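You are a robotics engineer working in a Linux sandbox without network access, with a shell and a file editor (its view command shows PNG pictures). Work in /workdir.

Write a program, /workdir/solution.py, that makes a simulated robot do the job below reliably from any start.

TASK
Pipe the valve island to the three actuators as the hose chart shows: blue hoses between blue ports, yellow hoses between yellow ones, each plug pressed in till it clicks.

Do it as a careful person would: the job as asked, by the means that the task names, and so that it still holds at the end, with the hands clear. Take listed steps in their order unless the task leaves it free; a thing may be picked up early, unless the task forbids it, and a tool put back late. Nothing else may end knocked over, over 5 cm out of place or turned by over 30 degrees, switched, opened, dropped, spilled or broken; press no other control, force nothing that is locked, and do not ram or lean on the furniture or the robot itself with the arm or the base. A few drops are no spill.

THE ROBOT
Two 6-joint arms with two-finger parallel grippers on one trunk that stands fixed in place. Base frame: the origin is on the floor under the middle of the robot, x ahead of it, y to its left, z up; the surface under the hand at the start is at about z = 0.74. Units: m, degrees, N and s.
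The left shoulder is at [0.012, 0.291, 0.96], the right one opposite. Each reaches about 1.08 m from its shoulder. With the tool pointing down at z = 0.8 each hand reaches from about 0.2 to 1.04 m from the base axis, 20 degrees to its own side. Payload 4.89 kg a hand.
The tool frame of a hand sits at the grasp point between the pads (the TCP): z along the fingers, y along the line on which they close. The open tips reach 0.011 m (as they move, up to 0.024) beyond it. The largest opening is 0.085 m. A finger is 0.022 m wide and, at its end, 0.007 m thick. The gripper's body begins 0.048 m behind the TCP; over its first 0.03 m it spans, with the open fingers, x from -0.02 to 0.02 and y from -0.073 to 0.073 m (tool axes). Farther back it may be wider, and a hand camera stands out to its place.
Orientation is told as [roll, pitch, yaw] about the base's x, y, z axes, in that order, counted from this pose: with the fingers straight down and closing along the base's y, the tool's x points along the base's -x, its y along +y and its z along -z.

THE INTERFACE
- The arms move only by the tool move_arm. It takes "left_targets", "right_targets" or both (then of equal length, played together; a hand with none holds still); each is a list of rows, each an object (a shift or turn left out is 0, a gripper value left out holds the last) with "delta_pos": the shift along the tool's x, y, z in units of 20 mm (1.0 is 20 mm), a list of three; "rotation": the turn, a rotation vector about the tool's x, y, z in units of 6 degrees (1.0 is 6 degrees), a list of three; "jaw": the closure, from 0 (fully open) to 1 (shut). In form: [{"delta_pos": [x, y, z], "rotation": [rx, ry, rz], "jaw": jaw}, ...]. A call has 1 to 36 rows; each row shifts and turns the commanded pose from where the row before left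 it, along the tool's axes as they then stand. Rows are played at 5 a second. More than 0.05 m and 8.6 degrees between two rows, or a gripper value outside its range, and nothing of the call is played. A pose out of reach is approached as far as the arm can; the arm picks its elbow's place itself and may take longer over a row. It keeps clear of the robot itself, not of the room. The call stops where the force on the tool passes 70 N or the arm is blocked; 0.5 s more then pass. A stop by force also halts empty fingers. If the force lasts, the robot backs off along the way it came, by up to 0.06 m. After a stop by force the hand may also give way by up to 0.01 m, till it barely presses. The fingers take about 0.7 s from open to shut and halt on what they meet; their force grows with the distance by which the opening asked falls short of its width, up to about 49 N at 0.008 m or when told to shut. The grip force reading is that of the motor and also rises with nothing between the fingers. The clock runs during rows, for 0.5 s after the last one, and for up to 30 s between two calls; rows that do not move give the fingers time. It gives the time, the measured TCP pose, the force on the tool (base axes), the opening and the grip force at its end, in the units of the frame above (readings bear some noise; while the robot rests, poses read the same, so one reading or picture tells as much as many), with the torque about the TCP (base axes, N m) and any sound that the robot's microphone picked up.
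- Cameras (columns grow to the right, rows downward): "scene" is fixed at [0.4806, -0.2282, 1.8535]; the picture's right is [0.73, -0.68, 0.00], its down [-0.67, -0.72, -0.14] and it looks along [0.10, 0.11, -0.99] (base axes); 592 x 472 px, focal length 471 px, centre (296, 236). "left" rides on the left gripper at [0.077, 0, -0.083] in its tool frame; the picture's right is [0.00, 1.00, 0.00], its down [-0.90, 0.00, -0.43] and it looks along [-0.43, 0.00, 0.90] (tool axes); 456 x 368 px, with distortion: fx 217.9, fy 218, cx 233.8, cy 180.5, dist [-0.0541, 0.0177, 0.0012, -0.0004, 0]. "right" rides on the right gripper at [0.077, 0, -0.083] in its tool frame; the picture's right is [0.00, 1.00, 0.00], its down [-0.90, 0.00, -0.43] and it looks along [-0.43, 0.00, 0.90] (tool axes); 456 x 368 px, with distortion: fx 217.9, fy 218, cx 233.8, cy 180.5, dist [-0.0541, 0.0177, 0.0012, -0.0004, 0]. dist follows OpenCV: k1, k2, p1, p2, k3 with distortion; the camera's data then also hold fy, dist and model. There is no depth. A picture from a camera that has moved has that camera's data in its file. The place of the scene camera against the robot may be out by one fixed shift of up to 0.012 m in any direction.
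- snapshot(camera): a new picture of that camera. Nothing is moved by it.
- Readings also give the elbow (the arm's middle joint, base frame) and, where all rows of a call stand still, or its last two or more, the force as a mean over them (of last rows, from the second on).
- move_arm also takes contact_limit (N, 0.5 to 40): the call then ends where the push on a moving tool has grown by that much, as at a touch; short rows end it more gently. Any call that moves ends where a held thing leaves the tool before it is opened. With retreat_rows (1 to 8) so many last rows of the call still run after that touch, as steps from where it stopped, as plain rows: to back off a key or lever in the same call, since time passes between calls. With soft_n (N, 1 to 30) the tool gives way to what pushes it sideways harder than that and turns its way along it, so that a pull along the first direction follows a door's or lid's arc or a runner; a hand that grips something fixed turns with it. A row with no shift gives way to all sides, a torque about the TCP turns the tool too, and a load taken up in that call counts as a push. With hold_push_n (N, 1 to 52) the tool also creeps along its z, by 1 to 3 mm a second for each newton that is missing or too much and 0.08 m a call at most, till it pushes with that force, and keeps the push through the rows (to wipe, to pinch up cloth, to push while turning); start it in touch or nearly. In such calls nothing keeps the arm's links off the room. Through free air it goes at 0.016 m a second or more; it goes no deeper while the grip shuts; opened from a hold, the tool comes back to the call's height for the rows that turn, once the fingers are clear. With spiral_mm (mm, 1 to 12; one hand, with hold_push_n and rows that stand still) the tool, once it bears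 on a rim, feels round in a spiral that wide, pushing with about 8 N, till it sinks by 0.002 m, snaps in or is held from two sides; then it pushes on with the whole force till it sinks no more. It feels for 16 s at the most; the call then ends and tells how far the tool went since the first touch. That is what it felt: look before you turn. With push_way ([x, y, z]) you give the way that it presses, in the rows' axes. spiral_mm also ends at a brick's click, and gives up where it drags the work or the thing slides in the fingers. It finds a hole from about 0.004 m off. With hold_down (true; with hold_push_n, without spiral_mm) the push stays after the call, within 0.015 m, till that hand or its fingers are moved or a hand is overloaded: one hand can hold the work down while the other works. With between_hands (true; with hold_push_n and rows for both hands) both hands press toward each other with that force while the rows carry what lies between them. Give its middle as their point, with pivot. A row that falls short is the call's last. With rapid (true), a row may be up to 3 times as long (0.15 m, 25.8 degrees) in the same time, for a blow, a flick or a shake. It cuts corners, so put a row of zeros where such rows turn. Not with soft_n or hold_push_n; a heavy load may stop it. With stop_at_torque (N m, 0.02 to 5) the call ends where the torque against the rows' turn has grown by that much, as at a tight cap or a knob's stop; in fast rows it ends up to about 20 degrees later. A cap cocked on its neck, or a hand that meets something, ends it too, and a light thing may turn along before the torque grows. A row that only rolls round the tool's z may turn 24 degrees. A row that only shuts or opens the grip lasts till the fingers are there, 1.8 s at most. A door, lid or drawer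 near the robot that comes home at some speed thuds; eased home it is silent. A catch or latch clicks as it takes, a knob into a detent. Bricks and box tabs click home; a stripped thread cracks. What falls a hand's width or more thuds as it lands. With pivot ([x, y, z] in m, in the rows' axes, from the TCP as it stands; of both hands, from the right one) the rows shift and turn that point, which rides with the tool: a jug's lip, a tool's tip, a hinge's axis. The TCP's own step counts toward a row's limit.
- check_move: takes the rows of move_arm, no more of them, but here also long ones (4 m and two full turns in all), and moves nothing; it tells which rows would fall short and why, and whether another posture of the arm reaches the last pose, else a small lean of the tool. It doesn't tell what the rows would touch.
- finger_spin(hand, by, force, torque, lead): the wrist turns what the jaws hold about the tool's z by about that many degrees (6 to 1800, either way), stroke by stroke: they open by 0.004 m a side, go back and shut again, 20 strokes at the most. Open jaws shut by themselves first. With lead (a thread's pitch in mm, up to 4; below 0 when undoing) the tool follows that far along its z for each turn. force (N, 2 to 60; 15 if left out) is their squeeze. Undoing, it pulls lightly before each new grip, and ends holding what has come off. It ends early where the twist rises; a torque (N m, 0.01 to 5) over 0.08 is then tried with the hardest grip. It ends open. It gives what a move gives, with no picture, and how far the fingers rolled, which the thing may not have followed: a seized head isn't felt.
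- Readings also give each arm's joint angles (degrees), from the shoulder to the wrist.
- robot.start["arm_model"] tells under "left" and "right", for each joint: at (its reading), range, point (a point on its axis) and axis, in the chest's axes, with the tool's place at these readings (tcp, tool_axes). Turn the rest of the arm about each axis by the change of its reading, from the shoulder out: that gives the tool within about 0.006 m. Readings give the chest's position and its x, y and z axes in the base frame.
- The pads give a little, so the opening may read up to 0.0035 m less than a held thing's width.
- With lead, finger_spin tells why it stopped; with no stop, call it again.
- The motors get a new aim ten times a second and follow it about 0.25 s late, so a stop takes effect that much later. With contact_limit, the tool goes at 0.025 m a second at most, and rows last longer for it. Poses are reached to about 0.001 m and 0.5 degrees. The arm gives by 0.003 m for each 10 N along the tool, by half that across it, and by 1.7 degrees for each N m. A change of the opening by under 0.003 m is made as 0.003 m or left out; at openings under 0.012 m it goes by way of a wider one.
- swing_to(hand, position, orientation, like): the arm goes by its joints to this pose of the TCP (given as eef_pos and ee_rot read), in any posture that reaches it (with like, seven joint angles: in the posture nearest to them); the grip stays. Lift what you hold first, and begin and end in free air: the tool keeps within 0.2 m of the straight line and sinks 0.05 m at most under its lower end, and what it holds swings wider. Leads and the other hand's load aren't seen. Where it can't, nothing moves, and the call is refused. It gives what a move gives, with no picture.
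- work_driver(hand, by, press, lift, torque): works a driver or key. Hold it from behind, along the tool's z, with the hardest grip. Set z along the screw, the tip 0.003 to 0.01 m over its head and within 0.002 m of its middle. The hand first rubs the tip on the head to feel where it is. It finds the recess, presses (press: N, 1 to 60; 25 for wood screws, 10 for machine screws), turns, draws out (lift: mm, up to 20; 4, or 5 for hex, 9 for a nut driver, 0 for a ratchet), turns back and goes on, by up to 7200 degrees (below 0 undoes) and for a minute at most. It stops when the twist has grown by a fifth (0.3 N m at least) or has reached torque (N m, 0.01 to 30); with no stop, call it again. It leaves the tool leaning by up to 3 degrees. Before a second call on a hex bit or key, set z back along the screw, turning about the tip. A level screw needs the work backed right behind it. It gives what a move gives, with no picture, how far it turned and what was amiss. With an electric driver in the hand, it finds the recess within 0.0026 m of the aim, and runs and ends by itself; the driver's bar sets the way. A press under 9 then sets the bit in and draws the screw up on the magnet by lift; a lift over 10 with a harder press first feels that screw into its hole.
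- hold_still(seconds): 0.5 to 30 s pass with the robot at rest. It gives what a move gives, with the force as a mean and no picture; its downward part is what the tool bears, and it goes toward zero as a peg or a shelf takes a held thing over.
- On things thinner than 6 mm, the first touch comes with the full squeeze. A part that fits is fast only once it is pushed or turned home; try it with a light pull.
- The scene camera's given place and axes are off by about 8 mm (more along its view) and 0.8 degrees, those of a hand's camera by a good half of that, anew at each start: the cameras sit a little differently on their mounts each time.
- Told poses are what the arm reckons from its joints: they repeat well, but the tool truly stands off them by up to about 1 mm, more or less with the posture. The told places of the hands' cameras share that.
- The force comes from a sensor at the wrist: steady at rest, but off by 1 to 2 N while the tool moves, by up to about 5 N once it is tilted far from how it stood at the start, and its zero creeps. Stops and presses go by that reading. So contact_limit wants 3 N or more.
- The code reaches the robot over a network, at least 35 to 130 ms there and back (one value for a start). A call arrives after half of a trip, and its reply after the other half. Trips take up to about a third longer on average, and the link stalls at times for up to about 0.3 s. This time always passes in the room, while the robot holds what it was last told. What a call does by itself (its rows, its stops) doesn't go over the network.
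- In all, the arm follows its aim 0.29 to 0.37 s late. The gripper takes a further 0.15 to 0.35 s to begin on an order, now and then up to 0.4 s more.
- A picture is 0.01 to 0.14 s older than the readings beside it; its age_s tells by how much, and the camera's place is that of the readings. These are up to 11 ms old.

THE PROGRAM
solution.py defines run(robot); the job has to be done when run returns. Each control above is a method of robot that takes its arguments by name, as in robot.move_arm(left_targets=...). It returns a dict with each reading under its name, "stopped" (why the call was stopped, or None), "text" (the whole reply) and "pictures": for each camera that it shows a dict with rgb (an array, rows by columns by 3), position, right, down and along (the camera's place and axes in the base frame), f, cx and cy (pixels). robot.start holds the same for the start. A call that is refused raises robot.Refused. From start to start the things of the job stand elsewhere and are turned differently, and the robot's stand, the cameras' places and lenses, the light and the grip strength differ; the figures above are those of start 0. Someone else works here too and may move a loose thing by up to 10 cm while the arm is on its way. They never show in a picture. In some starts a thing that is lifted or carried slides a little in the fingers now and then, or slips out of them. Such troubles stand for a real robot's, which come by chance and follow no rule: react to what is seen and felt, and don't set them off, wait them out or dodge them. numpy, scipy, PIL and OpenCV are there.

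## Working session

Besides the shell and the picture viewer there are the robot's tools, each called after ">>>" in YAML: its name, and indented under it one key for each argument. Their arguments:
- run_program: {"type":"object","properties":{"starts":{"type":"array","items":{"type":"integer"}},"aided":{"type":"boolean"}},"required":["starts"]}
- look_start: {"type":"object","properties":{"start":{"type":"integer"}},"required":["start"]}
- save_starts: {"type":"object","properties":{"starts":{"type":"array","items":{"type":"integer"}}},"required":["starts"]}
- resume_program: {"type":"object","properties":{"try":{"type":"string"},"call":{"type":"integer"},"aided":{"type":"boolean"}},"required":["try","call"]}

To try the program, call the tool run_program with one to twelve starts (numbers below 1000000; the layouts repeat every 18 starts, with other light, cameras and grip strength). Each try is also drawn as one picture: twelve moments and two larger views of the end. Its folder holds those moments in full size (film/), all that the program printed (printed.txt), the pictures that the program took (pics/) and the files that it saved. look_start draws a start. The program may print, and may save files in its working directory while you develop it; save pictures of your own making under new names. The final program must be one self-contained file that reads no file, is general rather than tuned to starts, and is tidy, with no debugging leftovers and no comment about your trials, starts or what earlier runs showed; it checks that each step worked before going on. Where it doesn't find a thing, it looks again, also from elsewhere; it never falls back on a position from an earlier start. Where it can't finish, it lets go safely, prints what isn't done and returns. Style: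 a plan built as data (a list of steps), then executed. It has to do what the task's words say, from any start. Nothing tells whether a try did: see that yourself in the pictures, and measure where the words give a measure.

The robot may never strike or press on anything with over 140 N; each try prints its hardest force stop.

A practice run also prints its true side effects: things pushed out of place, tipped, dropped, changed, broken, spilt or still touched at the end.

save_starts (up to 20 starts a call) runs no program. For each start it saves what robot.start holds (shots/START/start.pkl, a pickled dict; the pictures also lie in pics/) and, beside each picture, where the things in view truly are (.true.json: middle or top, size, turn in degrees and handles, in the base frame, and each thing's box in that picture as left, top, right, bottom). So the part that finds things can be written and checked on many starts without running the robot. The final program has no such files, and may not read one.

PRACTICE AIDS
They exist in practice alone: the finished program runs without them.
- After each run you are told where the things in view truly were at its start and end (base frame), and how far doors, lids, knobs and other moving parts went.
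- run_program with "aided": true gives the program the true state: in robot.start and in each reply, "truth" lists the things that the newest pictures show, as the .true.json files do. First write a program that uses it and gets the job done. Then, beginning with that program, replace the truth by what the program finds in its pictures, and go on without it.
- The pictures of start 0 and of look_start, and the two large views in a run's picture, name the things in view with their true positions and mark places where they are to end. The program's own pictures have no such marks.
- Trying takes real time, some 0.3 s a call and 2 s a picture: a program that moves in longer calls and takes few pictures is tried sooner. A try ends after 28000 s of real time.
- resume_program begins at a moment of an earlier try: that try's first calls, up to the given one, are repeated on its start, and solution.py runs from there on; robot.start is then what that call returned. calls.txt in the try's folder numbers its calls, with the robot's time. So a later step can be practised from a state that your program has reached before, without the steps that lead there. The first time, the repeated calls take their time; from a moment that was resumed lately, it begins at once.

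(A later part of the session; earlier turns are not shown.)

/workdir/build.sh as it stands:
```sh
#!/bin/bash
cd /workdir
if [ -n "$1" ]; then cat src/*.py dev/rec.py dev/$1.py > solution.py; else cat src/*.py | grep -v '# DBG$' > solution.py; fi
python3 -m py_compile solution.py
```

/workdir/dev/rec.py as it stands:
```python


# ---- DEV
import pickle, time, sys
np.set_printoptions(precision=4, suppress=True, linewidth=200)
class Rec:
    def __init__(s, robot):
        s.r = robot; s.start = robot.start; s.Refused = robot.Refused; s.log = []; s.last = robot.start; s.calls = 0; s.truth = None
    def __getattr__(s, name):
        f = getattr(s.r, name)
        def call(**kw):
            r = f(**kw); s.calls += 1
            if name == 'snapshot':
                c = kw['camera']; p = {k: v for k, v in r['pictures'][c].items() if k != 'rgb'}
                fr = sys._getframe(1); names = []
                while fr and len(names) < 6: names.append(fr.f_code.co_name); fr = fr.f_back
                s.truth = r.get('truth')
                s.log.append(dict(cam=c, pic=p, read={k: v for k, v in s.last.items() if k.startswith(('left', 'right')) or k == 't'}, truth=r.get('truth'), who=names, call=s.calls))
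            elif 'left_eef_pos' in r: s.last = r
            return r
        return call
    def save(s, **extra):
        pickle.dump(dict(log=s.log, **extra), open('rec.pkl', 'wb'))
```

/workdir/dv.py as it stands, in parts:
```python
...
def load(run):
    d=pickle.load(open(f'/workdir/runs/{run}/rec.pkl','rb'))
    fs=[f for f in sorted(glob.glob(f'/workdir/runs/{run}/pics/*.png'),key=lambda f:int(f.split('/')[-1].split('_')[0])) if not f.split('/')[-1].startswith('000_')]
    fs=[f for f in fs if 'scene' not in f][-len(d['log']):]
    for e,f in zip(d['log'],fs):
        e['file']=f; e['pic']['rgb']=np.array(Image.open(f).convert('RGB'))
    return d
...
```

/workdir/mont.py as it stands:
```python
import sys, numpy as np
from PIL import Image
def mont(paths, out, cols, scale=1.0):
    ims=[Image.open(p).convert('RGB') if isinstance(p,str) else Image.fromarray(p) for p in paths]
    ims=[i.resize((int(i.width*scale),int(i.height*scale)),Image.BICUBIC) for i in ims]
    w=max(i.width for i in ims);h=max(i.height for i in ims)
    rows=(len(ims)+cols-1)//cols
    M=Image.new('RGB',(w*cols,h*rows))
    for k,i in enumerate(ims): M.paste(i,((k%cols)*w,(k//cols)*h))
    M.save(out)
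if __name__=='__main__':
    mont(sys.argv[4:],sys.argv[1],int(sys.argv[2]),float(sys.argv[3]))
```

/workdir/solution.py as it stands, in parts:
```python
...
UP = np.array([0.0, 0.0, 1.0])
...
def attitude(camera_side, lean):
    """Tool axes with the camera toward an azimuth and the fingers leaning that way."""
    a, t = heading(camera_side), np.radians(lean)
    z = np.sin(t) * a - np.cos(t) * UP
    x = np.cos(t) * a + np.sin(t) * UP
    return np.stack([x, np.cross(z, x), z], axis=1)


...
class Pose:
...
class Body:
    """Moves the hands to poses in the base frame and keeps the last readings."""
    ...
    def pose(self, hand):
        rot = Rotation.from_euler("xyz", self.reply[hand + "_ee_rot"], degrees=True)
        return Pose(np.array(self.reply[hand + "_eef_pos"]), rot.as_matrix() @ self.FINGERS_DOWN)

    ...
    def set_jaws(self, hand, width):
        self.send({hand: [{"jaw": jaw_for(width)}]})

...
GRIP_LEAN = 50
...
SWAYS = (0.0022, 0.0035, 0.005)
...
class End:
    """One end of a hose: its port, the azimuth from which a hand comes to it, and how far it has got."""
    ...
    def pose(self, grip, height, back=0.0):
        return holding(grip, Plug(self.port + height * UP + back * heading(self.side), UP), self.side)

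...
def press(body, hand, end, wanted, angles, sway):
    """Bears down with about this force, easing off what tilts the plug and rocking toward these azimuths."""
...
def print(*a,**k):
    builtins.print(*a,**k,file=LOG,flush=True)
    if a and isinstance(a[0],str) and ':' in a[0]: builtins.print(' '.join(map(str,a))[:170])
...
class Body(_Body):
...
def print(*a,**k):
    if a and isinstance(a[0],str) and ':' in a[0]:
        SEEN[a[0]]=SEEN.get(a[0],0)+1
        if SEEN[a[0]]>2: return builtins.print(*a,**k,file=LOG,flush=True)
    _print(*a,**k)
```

```bash
cd /workdir && sed -n '474,484p' runs/025_start125/calls.txt; cp solution.py bak/solution_025.py; python3 - <<'E'
from dv import *
d=pickle.load(open('runs/025_start125/rec.pkl','rb'))
open('dev/r1.py','w').write(f'''
PORTS=np.array({d["ports"].tolist()})
def run(robot):
    body=Body(robot); hand='right'; end=End(PORTS[1,1,1],258.0)
    rot=attitude(end.side,GRIP_LEAN-90)
    body.aim[hand]=Pose(end.port+.031*UP-rot@[0.011,0,0.0245],rot)
    def show(tag):
        r=body.reply; print(tag,(1000*(body.pose(hand).pos-end.port)).round(1),(body.load(hand)-end.unloaded).round(2).tolist(),r['right_opening'],r['right_joint angles'],r.get('stopped'),r.get('heard'))
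    end.unloaded=body.load(hand); show('start')
    body.set_jaws(hand,0); show('shut')
    press(body,hand,end,36,(),SWAYS[0]); show('p1')
    press(body,hand,end,36,(0,90,45,135),SWAYS[0]); show('p2')
    print(body.reply['text'][:900])
''')
E
./build.sh r1
```

```text
474 691.0 s move_arm
475 693.1 s move_arm
476 694.8 s move_arm
477 696.9 s move_arm
478 698.5 s move_arm
479 699.7 s move_arm
480 701.6 s move_arm
481 702.5 s move_arm
482 705.2 s move_arm
483 706.0 s move_arm
484 709.7 s move_arm
```

>>> resume_program:
  try: "025_start125"
  call: 478

```text
start 125: the program ran to its end; ended at 704 s after 3 calls; force stops 0; side effects: ai hose yellow1 a is still touched; ai hose yellow1 b is still touched; ai hose yellow1 is still touched; picture: runs/026_start125/film.png
truly, at the start (base frame, m): blue air hose middle [0.62, 0.102, 0.744]; blue hose plug middle [0.62, -0.086, 0.747], turned -179.0 degrees; blue hose plug middle [0.611, 0.29, 0.747], turned 1.0 degrees; blue air hose middle [0.652, 0.164, 0.744]; blue hose plug middle [0.663, -0.024, 0.747], turned -175.0 degrees; blue hose plug middle [0.632, 0.351, 0.747], turned 5.0 degrees; blue air hose middle [0.727, 0.182, 0.744]; blue hose plug middle [0.723, -0.006, 0.747], turned -180.0 degrees; blue hose plug middle [0.722, 0.37, 0.747], turned 0.0 degrees; yellow air hose middle [0.627, -0.368, 0.744]; yellow hose plug middle [0.608, -0.181, 0.747], turned 4.0 degrees; yellow hose plug middle [0.637, -0.556, 0.747], turned -176.0 degrees; yellow air hose middle [0.7, -0.254, 0.744]; yellow hose plug middle [0.728, -0.068, 0.747], turned -10.0 degrees; yellow hose plug middle [0.663, -0.438, 0.747], turned 170.0 degrees; yellow air hose middle [0.776, -0.318, 0.745]
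truly, at the end (base frame, m): blue air hose middle [0.842, -0.032, 0.916]; blue hose plug middle [0.88, -0.082, 0.834], turned -128.0 degrees; blue hose plug middle [0.788, -0.008, 0.806], turned 110.0 degrees; blue air hose middle [0.84, -0.039, 0.892]; blue hose plug middle [0.788, -0.156, 0.806], turned 159.0 degrees; blue hose plug middle [0.88, 0.087, 0.834], turned 40.0 degrees; blue air hose middle [0.686, -0.199, 0.748]; blue hose plug middle [0.695, -0.387, 0.747], turned -175.0 degrees; blue hose plug middle [0.67, -0.014, 0.749], turned 10.0 degrees; yellow air hose middle [0.84, -0.076, 0.892]; yellow hose plug middle [0.88, 0.051, 0.834], turned 14.0 degrees; yellow hose plug middle [0.788, -0.192, 0.806], turned 136.0 degrees; yellow air hose middle [0.842, -0.057, 0.911]; yellow hose plug middle [0.88, -0.118, 0.834], turned -170.0 degrees; yellow hose plug middle [0.788, -0.044, 0.806], turned 129.0 degrees; yellow air hose middle [0.701, -0.463, 0.748]
start [-1.4 -7.3 56.6] [[0.0, 0.0, 0.0], [0.0, 0.0, 0.0]] 0.0252 [0.5, 52.5, 0.0, 63.4, 126.2, 50.8, -73.9] None None
shut [-1.6 -7.2 56.3] [[-1.5, 0.3, 0.2], [-0.02, 0.02, 0.01]] 0.0078 [0.5, 52.5, 0.0, 63.4, 126.1, 50.8, -73.9] None None
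p1 [-1.6 -7.3 56.2] [[-11.7, -0.7, 34.0], [0.16, 0.19, -0.02]] 0.0078 [0.4, 52.7, 0.0, 63.6, 126.7, 50.1, -74.4] None None
p2 [-2.3 -7.5 54.3] [[-4.4, -0.9, 32.6], [0.07, 0.05, 0.02]] 0.0078 [0.4, 52.6, 0.0, 64.1, 127.6, 50.2, -74.4] None snap
t: 704.4
left_eef_pos: [0.7796, -0.043, 0.8488]
left_ee_rot: [-0.6, -41.3, -9.5]
left_wrist_force: [-2.3, -2.8, -2.6]
left_ft_torque: [0.36, -0.03, 0.39]
left_opening: 0.0085
left_grip_force: 47.5
left_joint angles: [26.8, 51.0, 0.0, 81.0, 172.0, 100.7, 13.1]
left_elbow: [0.352, 0.265, 1.228]
right_eef_pos: [0.8784, -0.1257, 0.879]
right_ee_rot: [-1.0, -41.0, 79.1]
right_wrist_force: [-5.7, -1.5, 32.7]
right_ft_torque: [0.13, -0.06, -0.07]
right_opening: 0.0078
right_grip_force: 48.2
right_joint angles: [0.4, 52.6, 0.0, 64.1, 127.6, 50.2, -74.4]
right_elbow: [0.3969, -0.4111, 1.218]
right joints allow a turn about the tool's z of: [250.0, -100.0]
chest position: [-0.0007, 0.0001, 0.96]
chest axes: [[1.0, 0.0, 0.0008], [0.0, 1.0, -0.0001], [-0.0008, 0.0001, 1.0]]
heard: snap
```

```bash
cd /workdir && python3 - <<'E'
import re,os,collections
tot=collections.Counter()
for run in sorted(r for r in os.listdir('runs') if r[:3] in('022','023','024','025')):
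    txt=open(f'runs/{run}/log.txt').read(); txt=re.sub(r'<STOP[^>]*>','!',txt)
    out=[]; sleeve=0
    for line in txt.split('\n'):
        if 'snap' not in line: continue
        if 'neck' in line:
            tail=line[line.rindex('neck'):]; tail=tail[:tail.index('snap')]
            k=len(re.findall(r'N/',tail)); out.append(f"{k}{'!' if '!' in tail else ''}"); tot[k]+=1
        else: sleeve+=1; tot['s']+=1
    print(run,'sleeve',sleeve,'neck',' '.join(out))
print(tot)
E
```

```text
022_start1 sleeve 5 neck 2 1 4 1 2 1 8
022_start10 sleeve 4 neck 4 4 2 4 2 2 2 4
022_start13 sleeve 3 neck 2 2 2 2 1 1 4 1 2
022_start15 sleeve 2 neck 2 2 6 2 4 4 2 4! 2 5
022_start17 sleeve 2 neck 2 2 4 4 2 4 6 4
022_start5 sleeve 2 neck 4 4 1 2 2 3 2 4 4 1
022_start6 sleeve 4 neck 2 4 2 4 2 2 2 2
022_start8 sleeve 4 neck 4 2 1 4 1 3 2 2
023_start11 sleeve 6 neck 2 6 3 2 3 2 4
023_start12 sleeve 5 neck 3 2 5 1 1 4 4! 2
023_start14 sleeve 5 neck 1 3 3 4 3 2 2 2
023_start16 sleeve 4 neck 3 4 4 5 2 4 3 2 4
023_start17 sleeve 5 neck 2 2 4 4 4 4 3 4 3 2 1 2 2 2 2 1 2 2 2
023_start2 sleeve 6 neck 2 2 4 6 2 2 4
023_start3 sleeve 5 neck 2 6! 4 2 4 3 4 4
023_start7 sleeve 4 neck 2 3! 0 2 2 3 2 2 4
023_start9 sleeve 7 neck 2 2 2 2 3 4
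024_start102 sleeve 3 neck 3 2 2 3 2 6
024_start105 sleeve 2 neck 3 4 6 4 2 2 2 2
024_start107 sleeve 4 neck 4 6 4 4
024_start93 sleeve 2 neck 4 4 2 1 3 4 4 1
024_start95 sleeve 2 neck 4 3 3 2 2 2 3 2
024_start99 sleeve 1 neck 5 2 2 3 1 3 2 2
025_start110 sleeve 7 neck 2 4 1
025_start115 sleeve 3 neck 1 2 1 8 1 4 1
025_start117 sleeve 6 neck 4 4 4 2 3 3 4
025_start120 sleeve 7 neck 3 2 2
025_start123 sleeve 5 neck 2 4 4 6 4 2 3 1
025_start125 sleeve 2 neck 2 4 2 2 4 4 2! 2
Counter({'s': 117, 2: 94, 4: 64, 3: 29, 1: 24, 6: 9, 5: 4, 8: 2, 0: 1})
```

```bash
cd /workdir && ls && cat build.sh && wc -l src/*.py
```

```text
__pycache__
bak
build.sh
dev
dv.py
e1.py
e2.py
e3.py
e4.py
e5.py
explib.py
g.py
ik.py
mont.py
pics
runs
shots
solution.py
src
start0
t1.py
t2.py
t3.py
t4.py
t5.py
t6.py
t7.py
t8.py
t9.py
v
#!/bin/bash
cd /workdir
if [ -n "$1" ]; then cat src/*.py dev/rec.py dev/$1.py > solution.py; else cat src/*.py | grep -v '# DBG$' > solution.py; fi
python3 -m py_compile solution.py
  105 src/10_base.py
  114 src/20_view.py
  160 src/22_ports.py
  144 src/24_plugs.py
  111 src/30_robot.py
  115 src/40_survey.py
  326 src/50_fetch.py
  217 src/60_plug_in.py
   87 src/70_plan.py
 1379 total
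```

```bash
cd /workdir && cat src/10_base.py src/30_robot.py src/60_plug_in.py src/70_plan.py
```

```text
"""Pipe a valve island to three actuators as its hose chart shows.

The hand cameras find the ports, calibrate themselves on them and read the
chart.  For each hose one hand takes a plug off the table and lifts it, the
other hand takes the hanging end, and both plugs are pressed in till they snap.
"""
import itertools
from dataclasses import dataclass
from functools import cached_property

import cv2
import numpy as np
from scipy import ndimage
from scipy.optimize import least_squares
from scipy.spatial.transform import Rotation

UP = np.array([0.0, 0.0, 1.0])
HANDS = ("left", "right")
SIDE = {"left": 1.0, "right": -1.0}
OTHER = {"left": "right", "right": "left"}
COLOURS = ("blue", "yellow")

TABLE_Z = 0.74
VALVE_PORT_HEIGHT = 0.056
ACTUATOR_PORT_HEIGHT = 0.083
PORT_PITCH = 0.036
VALVE_PITCH = 0.074
RING_RADIUS = 0.009
HOLE_RADIUS = 0.0036

# A plug's parts: from and to (counted from its tip), and radius.
HEX = (0.012, 0.017, 0.0074)
SLEEVE = (0.017, 0.039, 0.0077)
CRIMP = (0.039, 0.0445, 0.0046)
HOSE_END = (0.0445, 0.06, 0.0033)
SLEEVE_MIDDLE = 0.028
HOSE_LENGTH = 0.336
SEATED_DEPTH = 0.012


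class Trouble(Exception):
    """A step did not work out."""


# ---------------------------------------------------------------- geometry

def unit(v):
    v = np.asarray(v, float)
    return v / np.linalg.norm(v, axis=-1, keepdims=True)


def length(v):
    return float(np.linalg.norm(v))


def heading(degrees):
    return np.array([np.cos(np.radians(degrees)), np.sin(np.radians(degrees)), 0.0])


def azimuth(v):
    return float(np.degrees(np.arctan2(v[1], v[0])) % 360)


def turn(vector):
    return Rotation.from_rotvec(vector).as_matrix()


def angle_between(a, b):
    return float(np.degrees(np.arccos(np.clip(unit(a) @ unit(b), -1, 1))))


def across(axis):
    """Two unit vectors at right angles to an axis and to each other."""
    first = unit(np.cross(axis, np.eye(3)[np.argmin(np.abs(axis))]))
    return first, np.cross(axis, first)


def attitude(camera_side, lean):
    """Tool axes with the camera toward an azimuth and the fingers leaning that way."""
    a, t = heading(camera_side), np.radians(lean)
    z = np.sin(t) * a - np.cos(t) * UP
    x = np.cos(t) * a + np.sin(t) * UP
    return np.stack([x, np.cross(z, x), z], axis=1)


@dataclass
class Pose:
    pos: np.ndarray
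    rot: np.ndarray

    def to_base(self, points):
        return np.asarray(points) @ self.rot.T + self.pos

    def to_tool(self, points):
        return (np.asarray(points) - self.pos) @ self.rot

    def shifted(self, shift):
        return Pose(self.pos + shift, self.rot)

    def turn_to(self, other):
        return Rotation.from_matrix(self.rot.T @ other.rot).as_rotvec()

    def toward(self, other, part):
        return Pose(self.pos + part * (other.pos - self.pos),
                    self.rot @ turn(part * self.turn_to(other)))


# ------------------------------------------------------------------- robot

class Body:
    """Moves the hands to poses in the base frame and keeps the last readings."""

    FINGERS_DOWN = np.diag([-1.0, 1.0, -1.0])
    MOST_ROWS = 36

    def __init__(self, robot):
        self.robot = robot
        self.reply = robot.start
        self.aim = {hand: self.pose(hand) for hand in HANDS}
        self.eyes = {hand: Eye() for hand in HANDS}
        self.sounds = ""

    def pose(self, hand):
        rot = Rotation.from_euler("xyz", self.reply[hand + "_ee_rot"], degrees=True)
        return Pose(np.array(self.reply[hand + "_eef_pos"]), rot.as_matrix() @ self.FINGERS_DOWN)

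    def load(self, hand):
        """The force on the tool and the torque about its TCP."""
        return np.array([self.reply[hand + "_wrist_force"], self.reply[hand + "_ft_torque"]])

    def opening(self, hand):
        return self.reply[hand + "_opening"]

    def call(self, control, **arguments):
        try:
            reply = getattr(self.robot, control)(**arguments)
        except self.robot.Refused as refusal:
            raise Trouble(f"the robot refused a call: {refusal}") from refusal
        self.sounds += " " + str(reply.get("heard") or "")
        return reply

    def heard(self, sound):
        """Whether the microphone has picked up this sound since the last asking."""
        sounds, self.sounds = self.sounds, ""
        return sound in sounds

    def look(self, hand):
        picture = self.call("snapshot", camera=hand)["pictures"][hand]
        return View(picture, hand, {h: (self.pose(h), self.opening(h)) for h in HANDS}, self.eyes[hand])

    @staticmethod
    def row(start, end):
        return {"delta_pos": (start.to_tool(end.pos) / 0.02).tolist(),
                "rotation": (np.degrees(start.turn_to(end)) / 6).tolist()}

    def reaches(self, hand, pose):
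        reply = self.call("check_move", **{hand + "_targets": [self.row(self.aim[hand], pose)]})
        return not any("fall short" in name for name in reply)

    def within_reach(self, hand, pose):
        """The pose, drawn toward the hand's shoulder till the arm gets there with some to spare."""
        inward = unit((np.array([0.06, 0.42 * SIDE[hand], 0]) - pose.pos) * [1, 1, 0])
        for _ in range(6):
            if self.reaches(hand, pose.shifted(-0.015 * inward)):
                break
            pose = pose.shifted(0.03 * inward)
        return pose

    def send(self, rows, **options):
        self.reply = self.call("move_arm", **{h + "_targets": r for h, r in rows.items()}, **options)
        return self.reply["stopped"]

    def set_jaws(self, hand, width):
        self.send({hand: [{"jaw": jaw_for(width)}]})

    def move(self, paths, step=0.04, rest=1, width=None, **options):
        """Leads hands through lists of poses; tells why the move stopped, if it did."""
        tracks = {hand: [self.aim[hand]] for hand in paths}
        for goals in zip(*paths.values()):
            legs = [(tracks[hand][-1], goal) for hand, goal in zip(paths, goals)]
            count = int(np.ceil(max(max(length(b.pos - a.pos) / step, np.degrees(length(a.turn_to(b))) / 8, 1)
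                                    for a, b in legs)))
            for hand, (a, b) in zip(paths, legs):
                tracks[hand] += [a.toward(b, (i + 1) / count) for i in range(count)]
        rows = {}
        for hand, track in tracks.items():
            track += [track[-1]] * rest
            rows[hand] = [self.row(a, b) for a, b in zip(track, track[1:])]
            if width and hand in width:
                rows[hand][0]["jaw"] = jaw_for(width[hand])
        stopped = None
        for first in range(0, len(track) - 1, self.MOST_ROWS):
            stopped = self.send({h: r[first:first + self.MOST_ROWS] for h, r in rows.items()}, **options)
            if stopped:
                break
        for hand, track in tracks.items():
            self.aim[hand] = self.pose(hand) if stopped else track[-1]
        return stopped

    def go(self, paths, **options):
        """A move through free air, which has to arrive."""
        for _ in range(2):
            stopped = self.move(paths, **options)
            if stopped:
                raise Trouble(f"a move was stopped: {stopped}")
            astray = [hand for hand in paths if length(self.pose(hand).pos - self.aim[hand].pos) > 0.004
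                      or length(self.pose(hand).turn_to(self.aim[hand])) > 0.05]
            if not astray:
                return
            paths = {hand: paths[hand][-1:] for hand in astray}
            self.aim.update({hand: self.pose(hand) for hand in astray})
        raise Trouble(f"the {astray[0]} hand did not reach its goal")


def jaw_for(width):
    return float(np.clip(1 - width / 0.085, 0, 1))


# -------------------------------------------------------- pressing the plugs in

RELEASE_OPENING = 0.025
SWAYS = (0.0022, 0.0035, 0.005)
SLEEVE_FORCE = 30
NECK_FORCES = (36, 45, 54, 62, 62)
GIVE = 0.00053  # of arm and pads together, in m per N
# Where to feel for a hole, as steps (ahead, aside) from where it should be.
PROBES = [(radius * np.cos(a), radius * np.sin(a)) for radius, count in ((0, 1), (0.0022, 6), (0, 1), (0.0043, 10))
          for a in sorted(np.arange(count) * 2 * np.pi / count, key=lambda a: -abs(np.cos(a)))]


@dataclass
class End:
    """One end of a hose: its port, the azimuth from which a hand comes to it, and how far it has got."""
    port: np.ndarray
    side: float
    entered: bool = False
    snapped: bool = False
    unloaded: np.ndarray = None

    def pose(self, grip, height, back=0.0):
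        return holding(grip, Plug(self.port + height * UP + back * heading(self.side), UP), self.side)

    def depth(self, pose, grip):
        return self.port[2] - pose.to_base(grip.tip)[2]


def carry(body, bench, colour, ends, grips, sights):
    """Brings both plugs over their ports, from above the hoses already fitted."""
    z = CARRY_Z if len(bench.arches) else 0.9
    paths = {}
    for hand, end in ends.items():
        grip = grips[hand]
        paths[hand] = [raised(body, hand, grip, z), end.pose(grip, z - end.port[2], 0.03),
                       end.pose(grip, 0.025, 0.015), end.pose(grip, 0.014)]
    body.go(paths, step=0.025, rest=3)
    for hand, end in ends.items():
        end.unloaded = body.load(hand)
        slid, better = slide(body.look(hand), colour, grips[hand]) - sights[hand]
        print(f" hover {hand[0]} {1000 * slid:.1f} {better:.2f}", end="")  # DBG
        if not holds_plug(body, hand) or abs(slid) > 0.0015 or better < -0.35:
            raise Trouble("a plug has slid in the fingers")


def rocking(pose, angles, sway=SWAYS[0]):
    return [pose] + [pose.shifted(sway * heading(angle + half)) for angle in angles for half in (0, 180)] + [pose]


def listen(body, end):
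    end.snapped = body.heard("snap") or end.snapped


def unload(body, hand, end):
    """Takes the push off a plug."""
    body.move({hand: [body.pose(hand)]}, rest=0)
    listen(body, end)


def enter(body, hand, end, grip):
    """Sets a plug's stem into its port, feeling about for the hole where it lands on the rim."""
    ahead, rim = -heading(end.side), 0.0003
    for forward, aside in PROBES:
        top = end.pose(grip, 0.003).shifted(forward * ahead + aside * np.cross(UP, ahead))
        body.go({hand: [Pose(np.append(body.aim[hand].pos[:2], top.pos[2]), top.rot), top]}, step=0.01, rest=0)
        if not body.move({hand: [top.shifted(-0.022 * UP)]}, step=0.004, contact_limit=6):
            break
        touch = end.depth(body.pose(hand), grip)  # DBG
        body.move({hand: rocking(body.aim[hand].shifted(-0.007 * UP), (end.side, end.side + 90))}, step=0.005)
        depth = end.depth(body.pose(hand), grip)
        print(f" [{1000 * touch:.1f} {1000 * depth:.1f}]", end="")  # DBG
        if not holds_plug(body, hand):
            break
        if depth > rim + 0.002:
            unload(body, hand, end)
            end.entered = True
            print(" in", hand[0], (1000 * (body.pose(hand).pos - end.pose(grip, 0).pos) @ np.array([ahead, np.cross(UP, ahead)]).T).round(1), "snap" * end.snapped)  # DBG
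            return
        rim = min(rim, depth)
    raise Trouble("a plug did not go into its port")


def press(body, hand, end, wanted, angles, sway):
    """Bears down with about this force, easing off what tilts the plug and rocking toward these azimuths."""
    force, torque = body.load(hand) - end.unloaded
    tilting = torque + np.cross(body.pose(hand).pos - end.port, force)
    ease = np.clip(0.006 * np.cross(tilting, UP), -0.002, 0.002)
    goal = body.aim[hand].shifted(ease - GIVE * (wanted - force[2]) * UP)
    body.move({hand: rocking(goal, angles, sway)}, step=2.3 * sway)
    listen(body, end)


def push(body, hand, end, forces, sway=SWAYS[0]):
    """Presses with each force in turn till the plug snaps, and then settles it on the bottom of its port."""
    start = body.pose(hand).pos[2]
    for wanted, angles in itertools.product(forces, ((), (0, 90, 45, 135))):
        if end.snapped or start - body.pose(hand).pos[2] > 0.011:
            break
        press(body, hand, end, wanted, angles, sway)
        print(f" {(body.load(hand) - end.unloaded)[0, 2]:.0f}N/{1000 * (start - body.pose(hand).pos[2]):.1f}", end="")  # DBG
    if end.snapped:
        press(body, hand, end, SLEEVE_FORCE, (0, 90), SWAYS[0])
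        print(f" snap {(body.load(hand) - end.unloaded)[0, 2]:.0f}N/{1000 * (start - body.pose(hand).pos[2]):.1f}", end="")  # DBG
    unload(body, hand, end)
    print("", hand[0])  # DBG


def push_by_sleeve(body, hand, end, grip):
    """Pushes an entered plug on till it snaps or is deep enough to stand by itself."""
    for sway in SWAYS:
        push(body, hand, end, (SLEEVE_FORCE,), sway)
        print(f" depth {1000 * end.depth(body.pose(hand), grip):.1f}", end="")  # DBG
        if end.snapped or end.depth(body.pose(hand), grip) > 0.005:
            return
    raise Trouble("a plug is stuck at the mouth of its port")


def take_neck(body, hand, end):
    """Moves the grip from the sleeve of an entered plug to the crimp just over it."""
    rot, height = attitude(end.side, GRIP_LEAN - 90), 0.031
    for _ in range(4):
        body.set_jaws(hand, RELEASE_OPENING)
        body.go({hand: [Pose(end.port + height * UP - rot @ [0.011, 0, 0.0245], rot)]}, step=0.015, rest=3)
        end.unloaded = body.load(hand)
        body.set_jaws(hand, 0)
        print(" neck", body.opening(hand), end="")  # DBG
        if not holds_hose(body, hand):
            break
        if 0.0065 < body.opening(hand) < 0.011:
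            return
        height += 0.002 if holds_plug(body, hand) else -0.002
    raise Trouble("a plug does not stand in its port")


def press_home(body, ends, grips):
    """Presses the entered plugs till they snap: by the sleeve, and where that is not enough by its shoulder."""
    for hand, end in ends.items():
        push_by_sleeve(body, hand, end, grips[hand])
    for hand, end in ends.items():
        if not end.snapped:
            take_neck(body, hand, end)
            push(body, hand, end, NECK_FORCES)
            if not end.snapped:
                raise Trouble("a plug did not snap home")


def let_go(body, ends):
    """Opens the fingers and draws the hands back the way they lean."""
    body.send({hand: [{"jaw": jaw_for(RELEASE_OPENING)}] for hand in ends})
    paths = {}
    for hand, end in ends.items():
        clear = body.aim[hand].shifted(0.04 * heading(end.side) + 0.008 * UP)
        paths[hand] = [clear, clear.shifted(0.06 * heading(end.side) + 0.07 * UP)]
    body.move(paths, step=0.025)


def unplug(body, hand, end, grips):
    """Draws a plug out of its port again, by its sleeve."""
    if not holds_plug(body, hand):
        grips[hand] = grip_at(GRIP_LEAN, 0.0105)
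        body.set_jaws(hand, RELEASE_OPENING)
        body.move({hand: [end.pose(grips[hand], -SEATED_DEPTH if end.snapped else -0.008)]}, step=0.015)
        body.set_jaws(hand, 0)
    body.move({hand: [body.aim[hand].shifted(0.04 * UP)]}, step=0.004)
    body.heard("snap")
    end.entered = end.snapped = False


def regroup(body, bench, ends, grips):
    """After a mishap, gets the plugs still held clear of the ports and the empty hands out of the way."""
    for hand, end in ends.items():
        if end.entered:
            unplug(body, hand, end, grips)
    for hand in [hand for hand in grips if not holds_hose(body, hand)]:
        del grips[hand]
        body.set_jaws(hand, RELEASE_OPENING)
    lifts, returns = {}, {}
    for hand in HANDS:
        start, grip = body.aim[hand], grips.get(hand)
        over_ports = grip and bench.frame.to_tool(start.to_base(grip.tip))[0] > FRONT_LINE + 0.05
        if not grip:
            lifts[hand] = [start.shifted(max(SAFE_Z - start.pos[2], 0) * UP)]
            returns[hand] = [ready(bench, hand)]
        elif over_ports and len(grips) == 1:
            lifts[hand] = [hoisted(body, hand, grip)]
        elif over_ports:
            lifts[hand] = [raised(body, hand, grip, CARRY_Z)]
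            tip = bench.place(FRONT_LINE, 0.06 * SIDE[hand], CARRY_Z)
            returns[hand] = [holding(grip, Plug(tip, UP), mirrored(hand, 114))]
    for paths in (lifts, returns):
        if paths:
            body.move(paths, step=0.025)
            body.aim.update({hand: body.pose(hand) for hand in paths})
        if not all(holds_hose(body, hand) for hand in grips):
            regroup(body, bench, ends, grips)
            return


def put_down(body, bench, grips):
    """Lays the hose that the hands hold on the bench, beside the island."""
    try:
        if len(grips) == 2:
            drop_end(body, bench, next(iter(grips)), grips)
        for hand, grip in grips.items():
            travel(body, {OTHER[hand]: ready(bench, OTHER[hand])})
            side = mirrored(hand, 90)
            flat = holding(grip, Plug(bench.place(-0.06, 0.4 * SIDE[hand], TABLE_Z), -heading(side)), side)
            high = body.within_reach(hand, dangling(bench, hand, grip, (-0.06, 0.3 * SIDE[hand], CLEAR_Z)))
            body.go({hand: [hoisted(body, hand, grip), high, flat.shifted(0.06 * UP)]}, step=0.025)
            body.move({hand: [flat.shifted(0.015 * UP)]}, step=0.005, contact_limit=5)
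    except Trouble as trouble:
        print(f"while laying a hose down: {trouble}")
    for hand in list(grips):
        body.set_jaws(hand, GRIP_OPENING)
        del grips[hand]


# ---------------------------------------------------------------- the plan

ROUNDS = 2
ATTEMPTS = 8


@dataclass
class Step:
    name: str
    colour: str
    ends: dict


def make_plan(body, bench):
    """The hoses in the order of fitting: the longest, lowest arch first and the middle actuator not last."""
    def span(valve):
        return length((bench.ports[1, bench.wiring[valve]] - bench.ports[0, valve]).mean(axis=0))

    def reachable(hand, port, side):
        for _ in range(5):
            end = End(port, mirrored(hand, side))
            if body.reaches(hand, end.pose(grip_at(GRIP_LEAN, 0.007), 0.99 - port[2], -0.01)):
                break
            side += 10
        return end

    middle = bench.wiring.index(1)
    first, last = sorted(set(range(3)) - {middle}, key=span, reverse=True)
    plan = []
    for valve in (first, middle, last):
        actuator = bench.wiring[valve]
        far_hand = HANDS[bench.wiring[last if valve == middle else valve] // 2]
        near_hand = OTHER[far_hand]
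        for k in sorted(range(2), key=lambda k: SIDE[far_hand] * bench.ports[1, actuator, k, 1]):
            ends = {near_hand: reachable(near_hand, bench.ports[0, valve, k], 170),
                    far_hand: reachable(far_hand, bench.ports[1, actuator, k], 102)}
            plan.append(Step(f"{COLOURS[k]} hose of valve {valve + 1}", COLOURS[k], ends))
    return plan


def attempt(body, bench, step, grips, shunned):
    """Goes through a step once, from whatever the hands hold; tells whether both plugs are home."""
    try:
        fetch(body, bench, step.colour, grips, shunned)
        sights = measure_grips(body, bench, step.colour, grips)
        carry(body, bench, step.colour, step.ends, grips, sights)
        for hand, end in step.ends.items():
            enter(body, hand, end, grips[hand])
        press_home(body, step.ends, grips)
    except Trouble as trouble:
        print(f"{step.name}: {trouble}")
        print(" at call", body.robot.calls)  # DBG
        regroup(body, bench, step.ends, grips)
        return False
    let_go(body, step.ends)
    bench.add_hose(*(end.port for end in step.ends.values()))
    return True


def fit_hose(body, bench, step):
    """Carries out a step; after several mishaps it lays the hose down and begins anew."""
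    print(step.name, body.reply["t"], body.robot.calls)  # DBG
    grips, shunned = {}, []
    for _ in range(ROUNDS):
        if any(attempt(body, bench, step, grips, shunned) for _ in range(ATTEMPTS)):
            return True
        put_down(body, bench, grips)
    return False


def run(robot):
    body = Body(robot)
    undone = ["all hoses"]
    try:
        bench = survey(body)
        plan = make_plan(body, bench)
        undone = [step.name for step in plan]
        for step in plan:
            if fit_hose(body, bench, step):
                undone.remove(step.name)
        travel(body, {hand: ready(bench, hand) for hand in HANDS})
    except Trouble as trouble:
        print(f"giving up: {trouble}")
        robot.move_arm(**{hand + "_targets": [{"jaw": jaw_for(RELEASE_OPENING)}] for hand in HANDS})
    print("not done: " + ", ".join(undone) if undone else "done: all plugs were heard to snap home")
```

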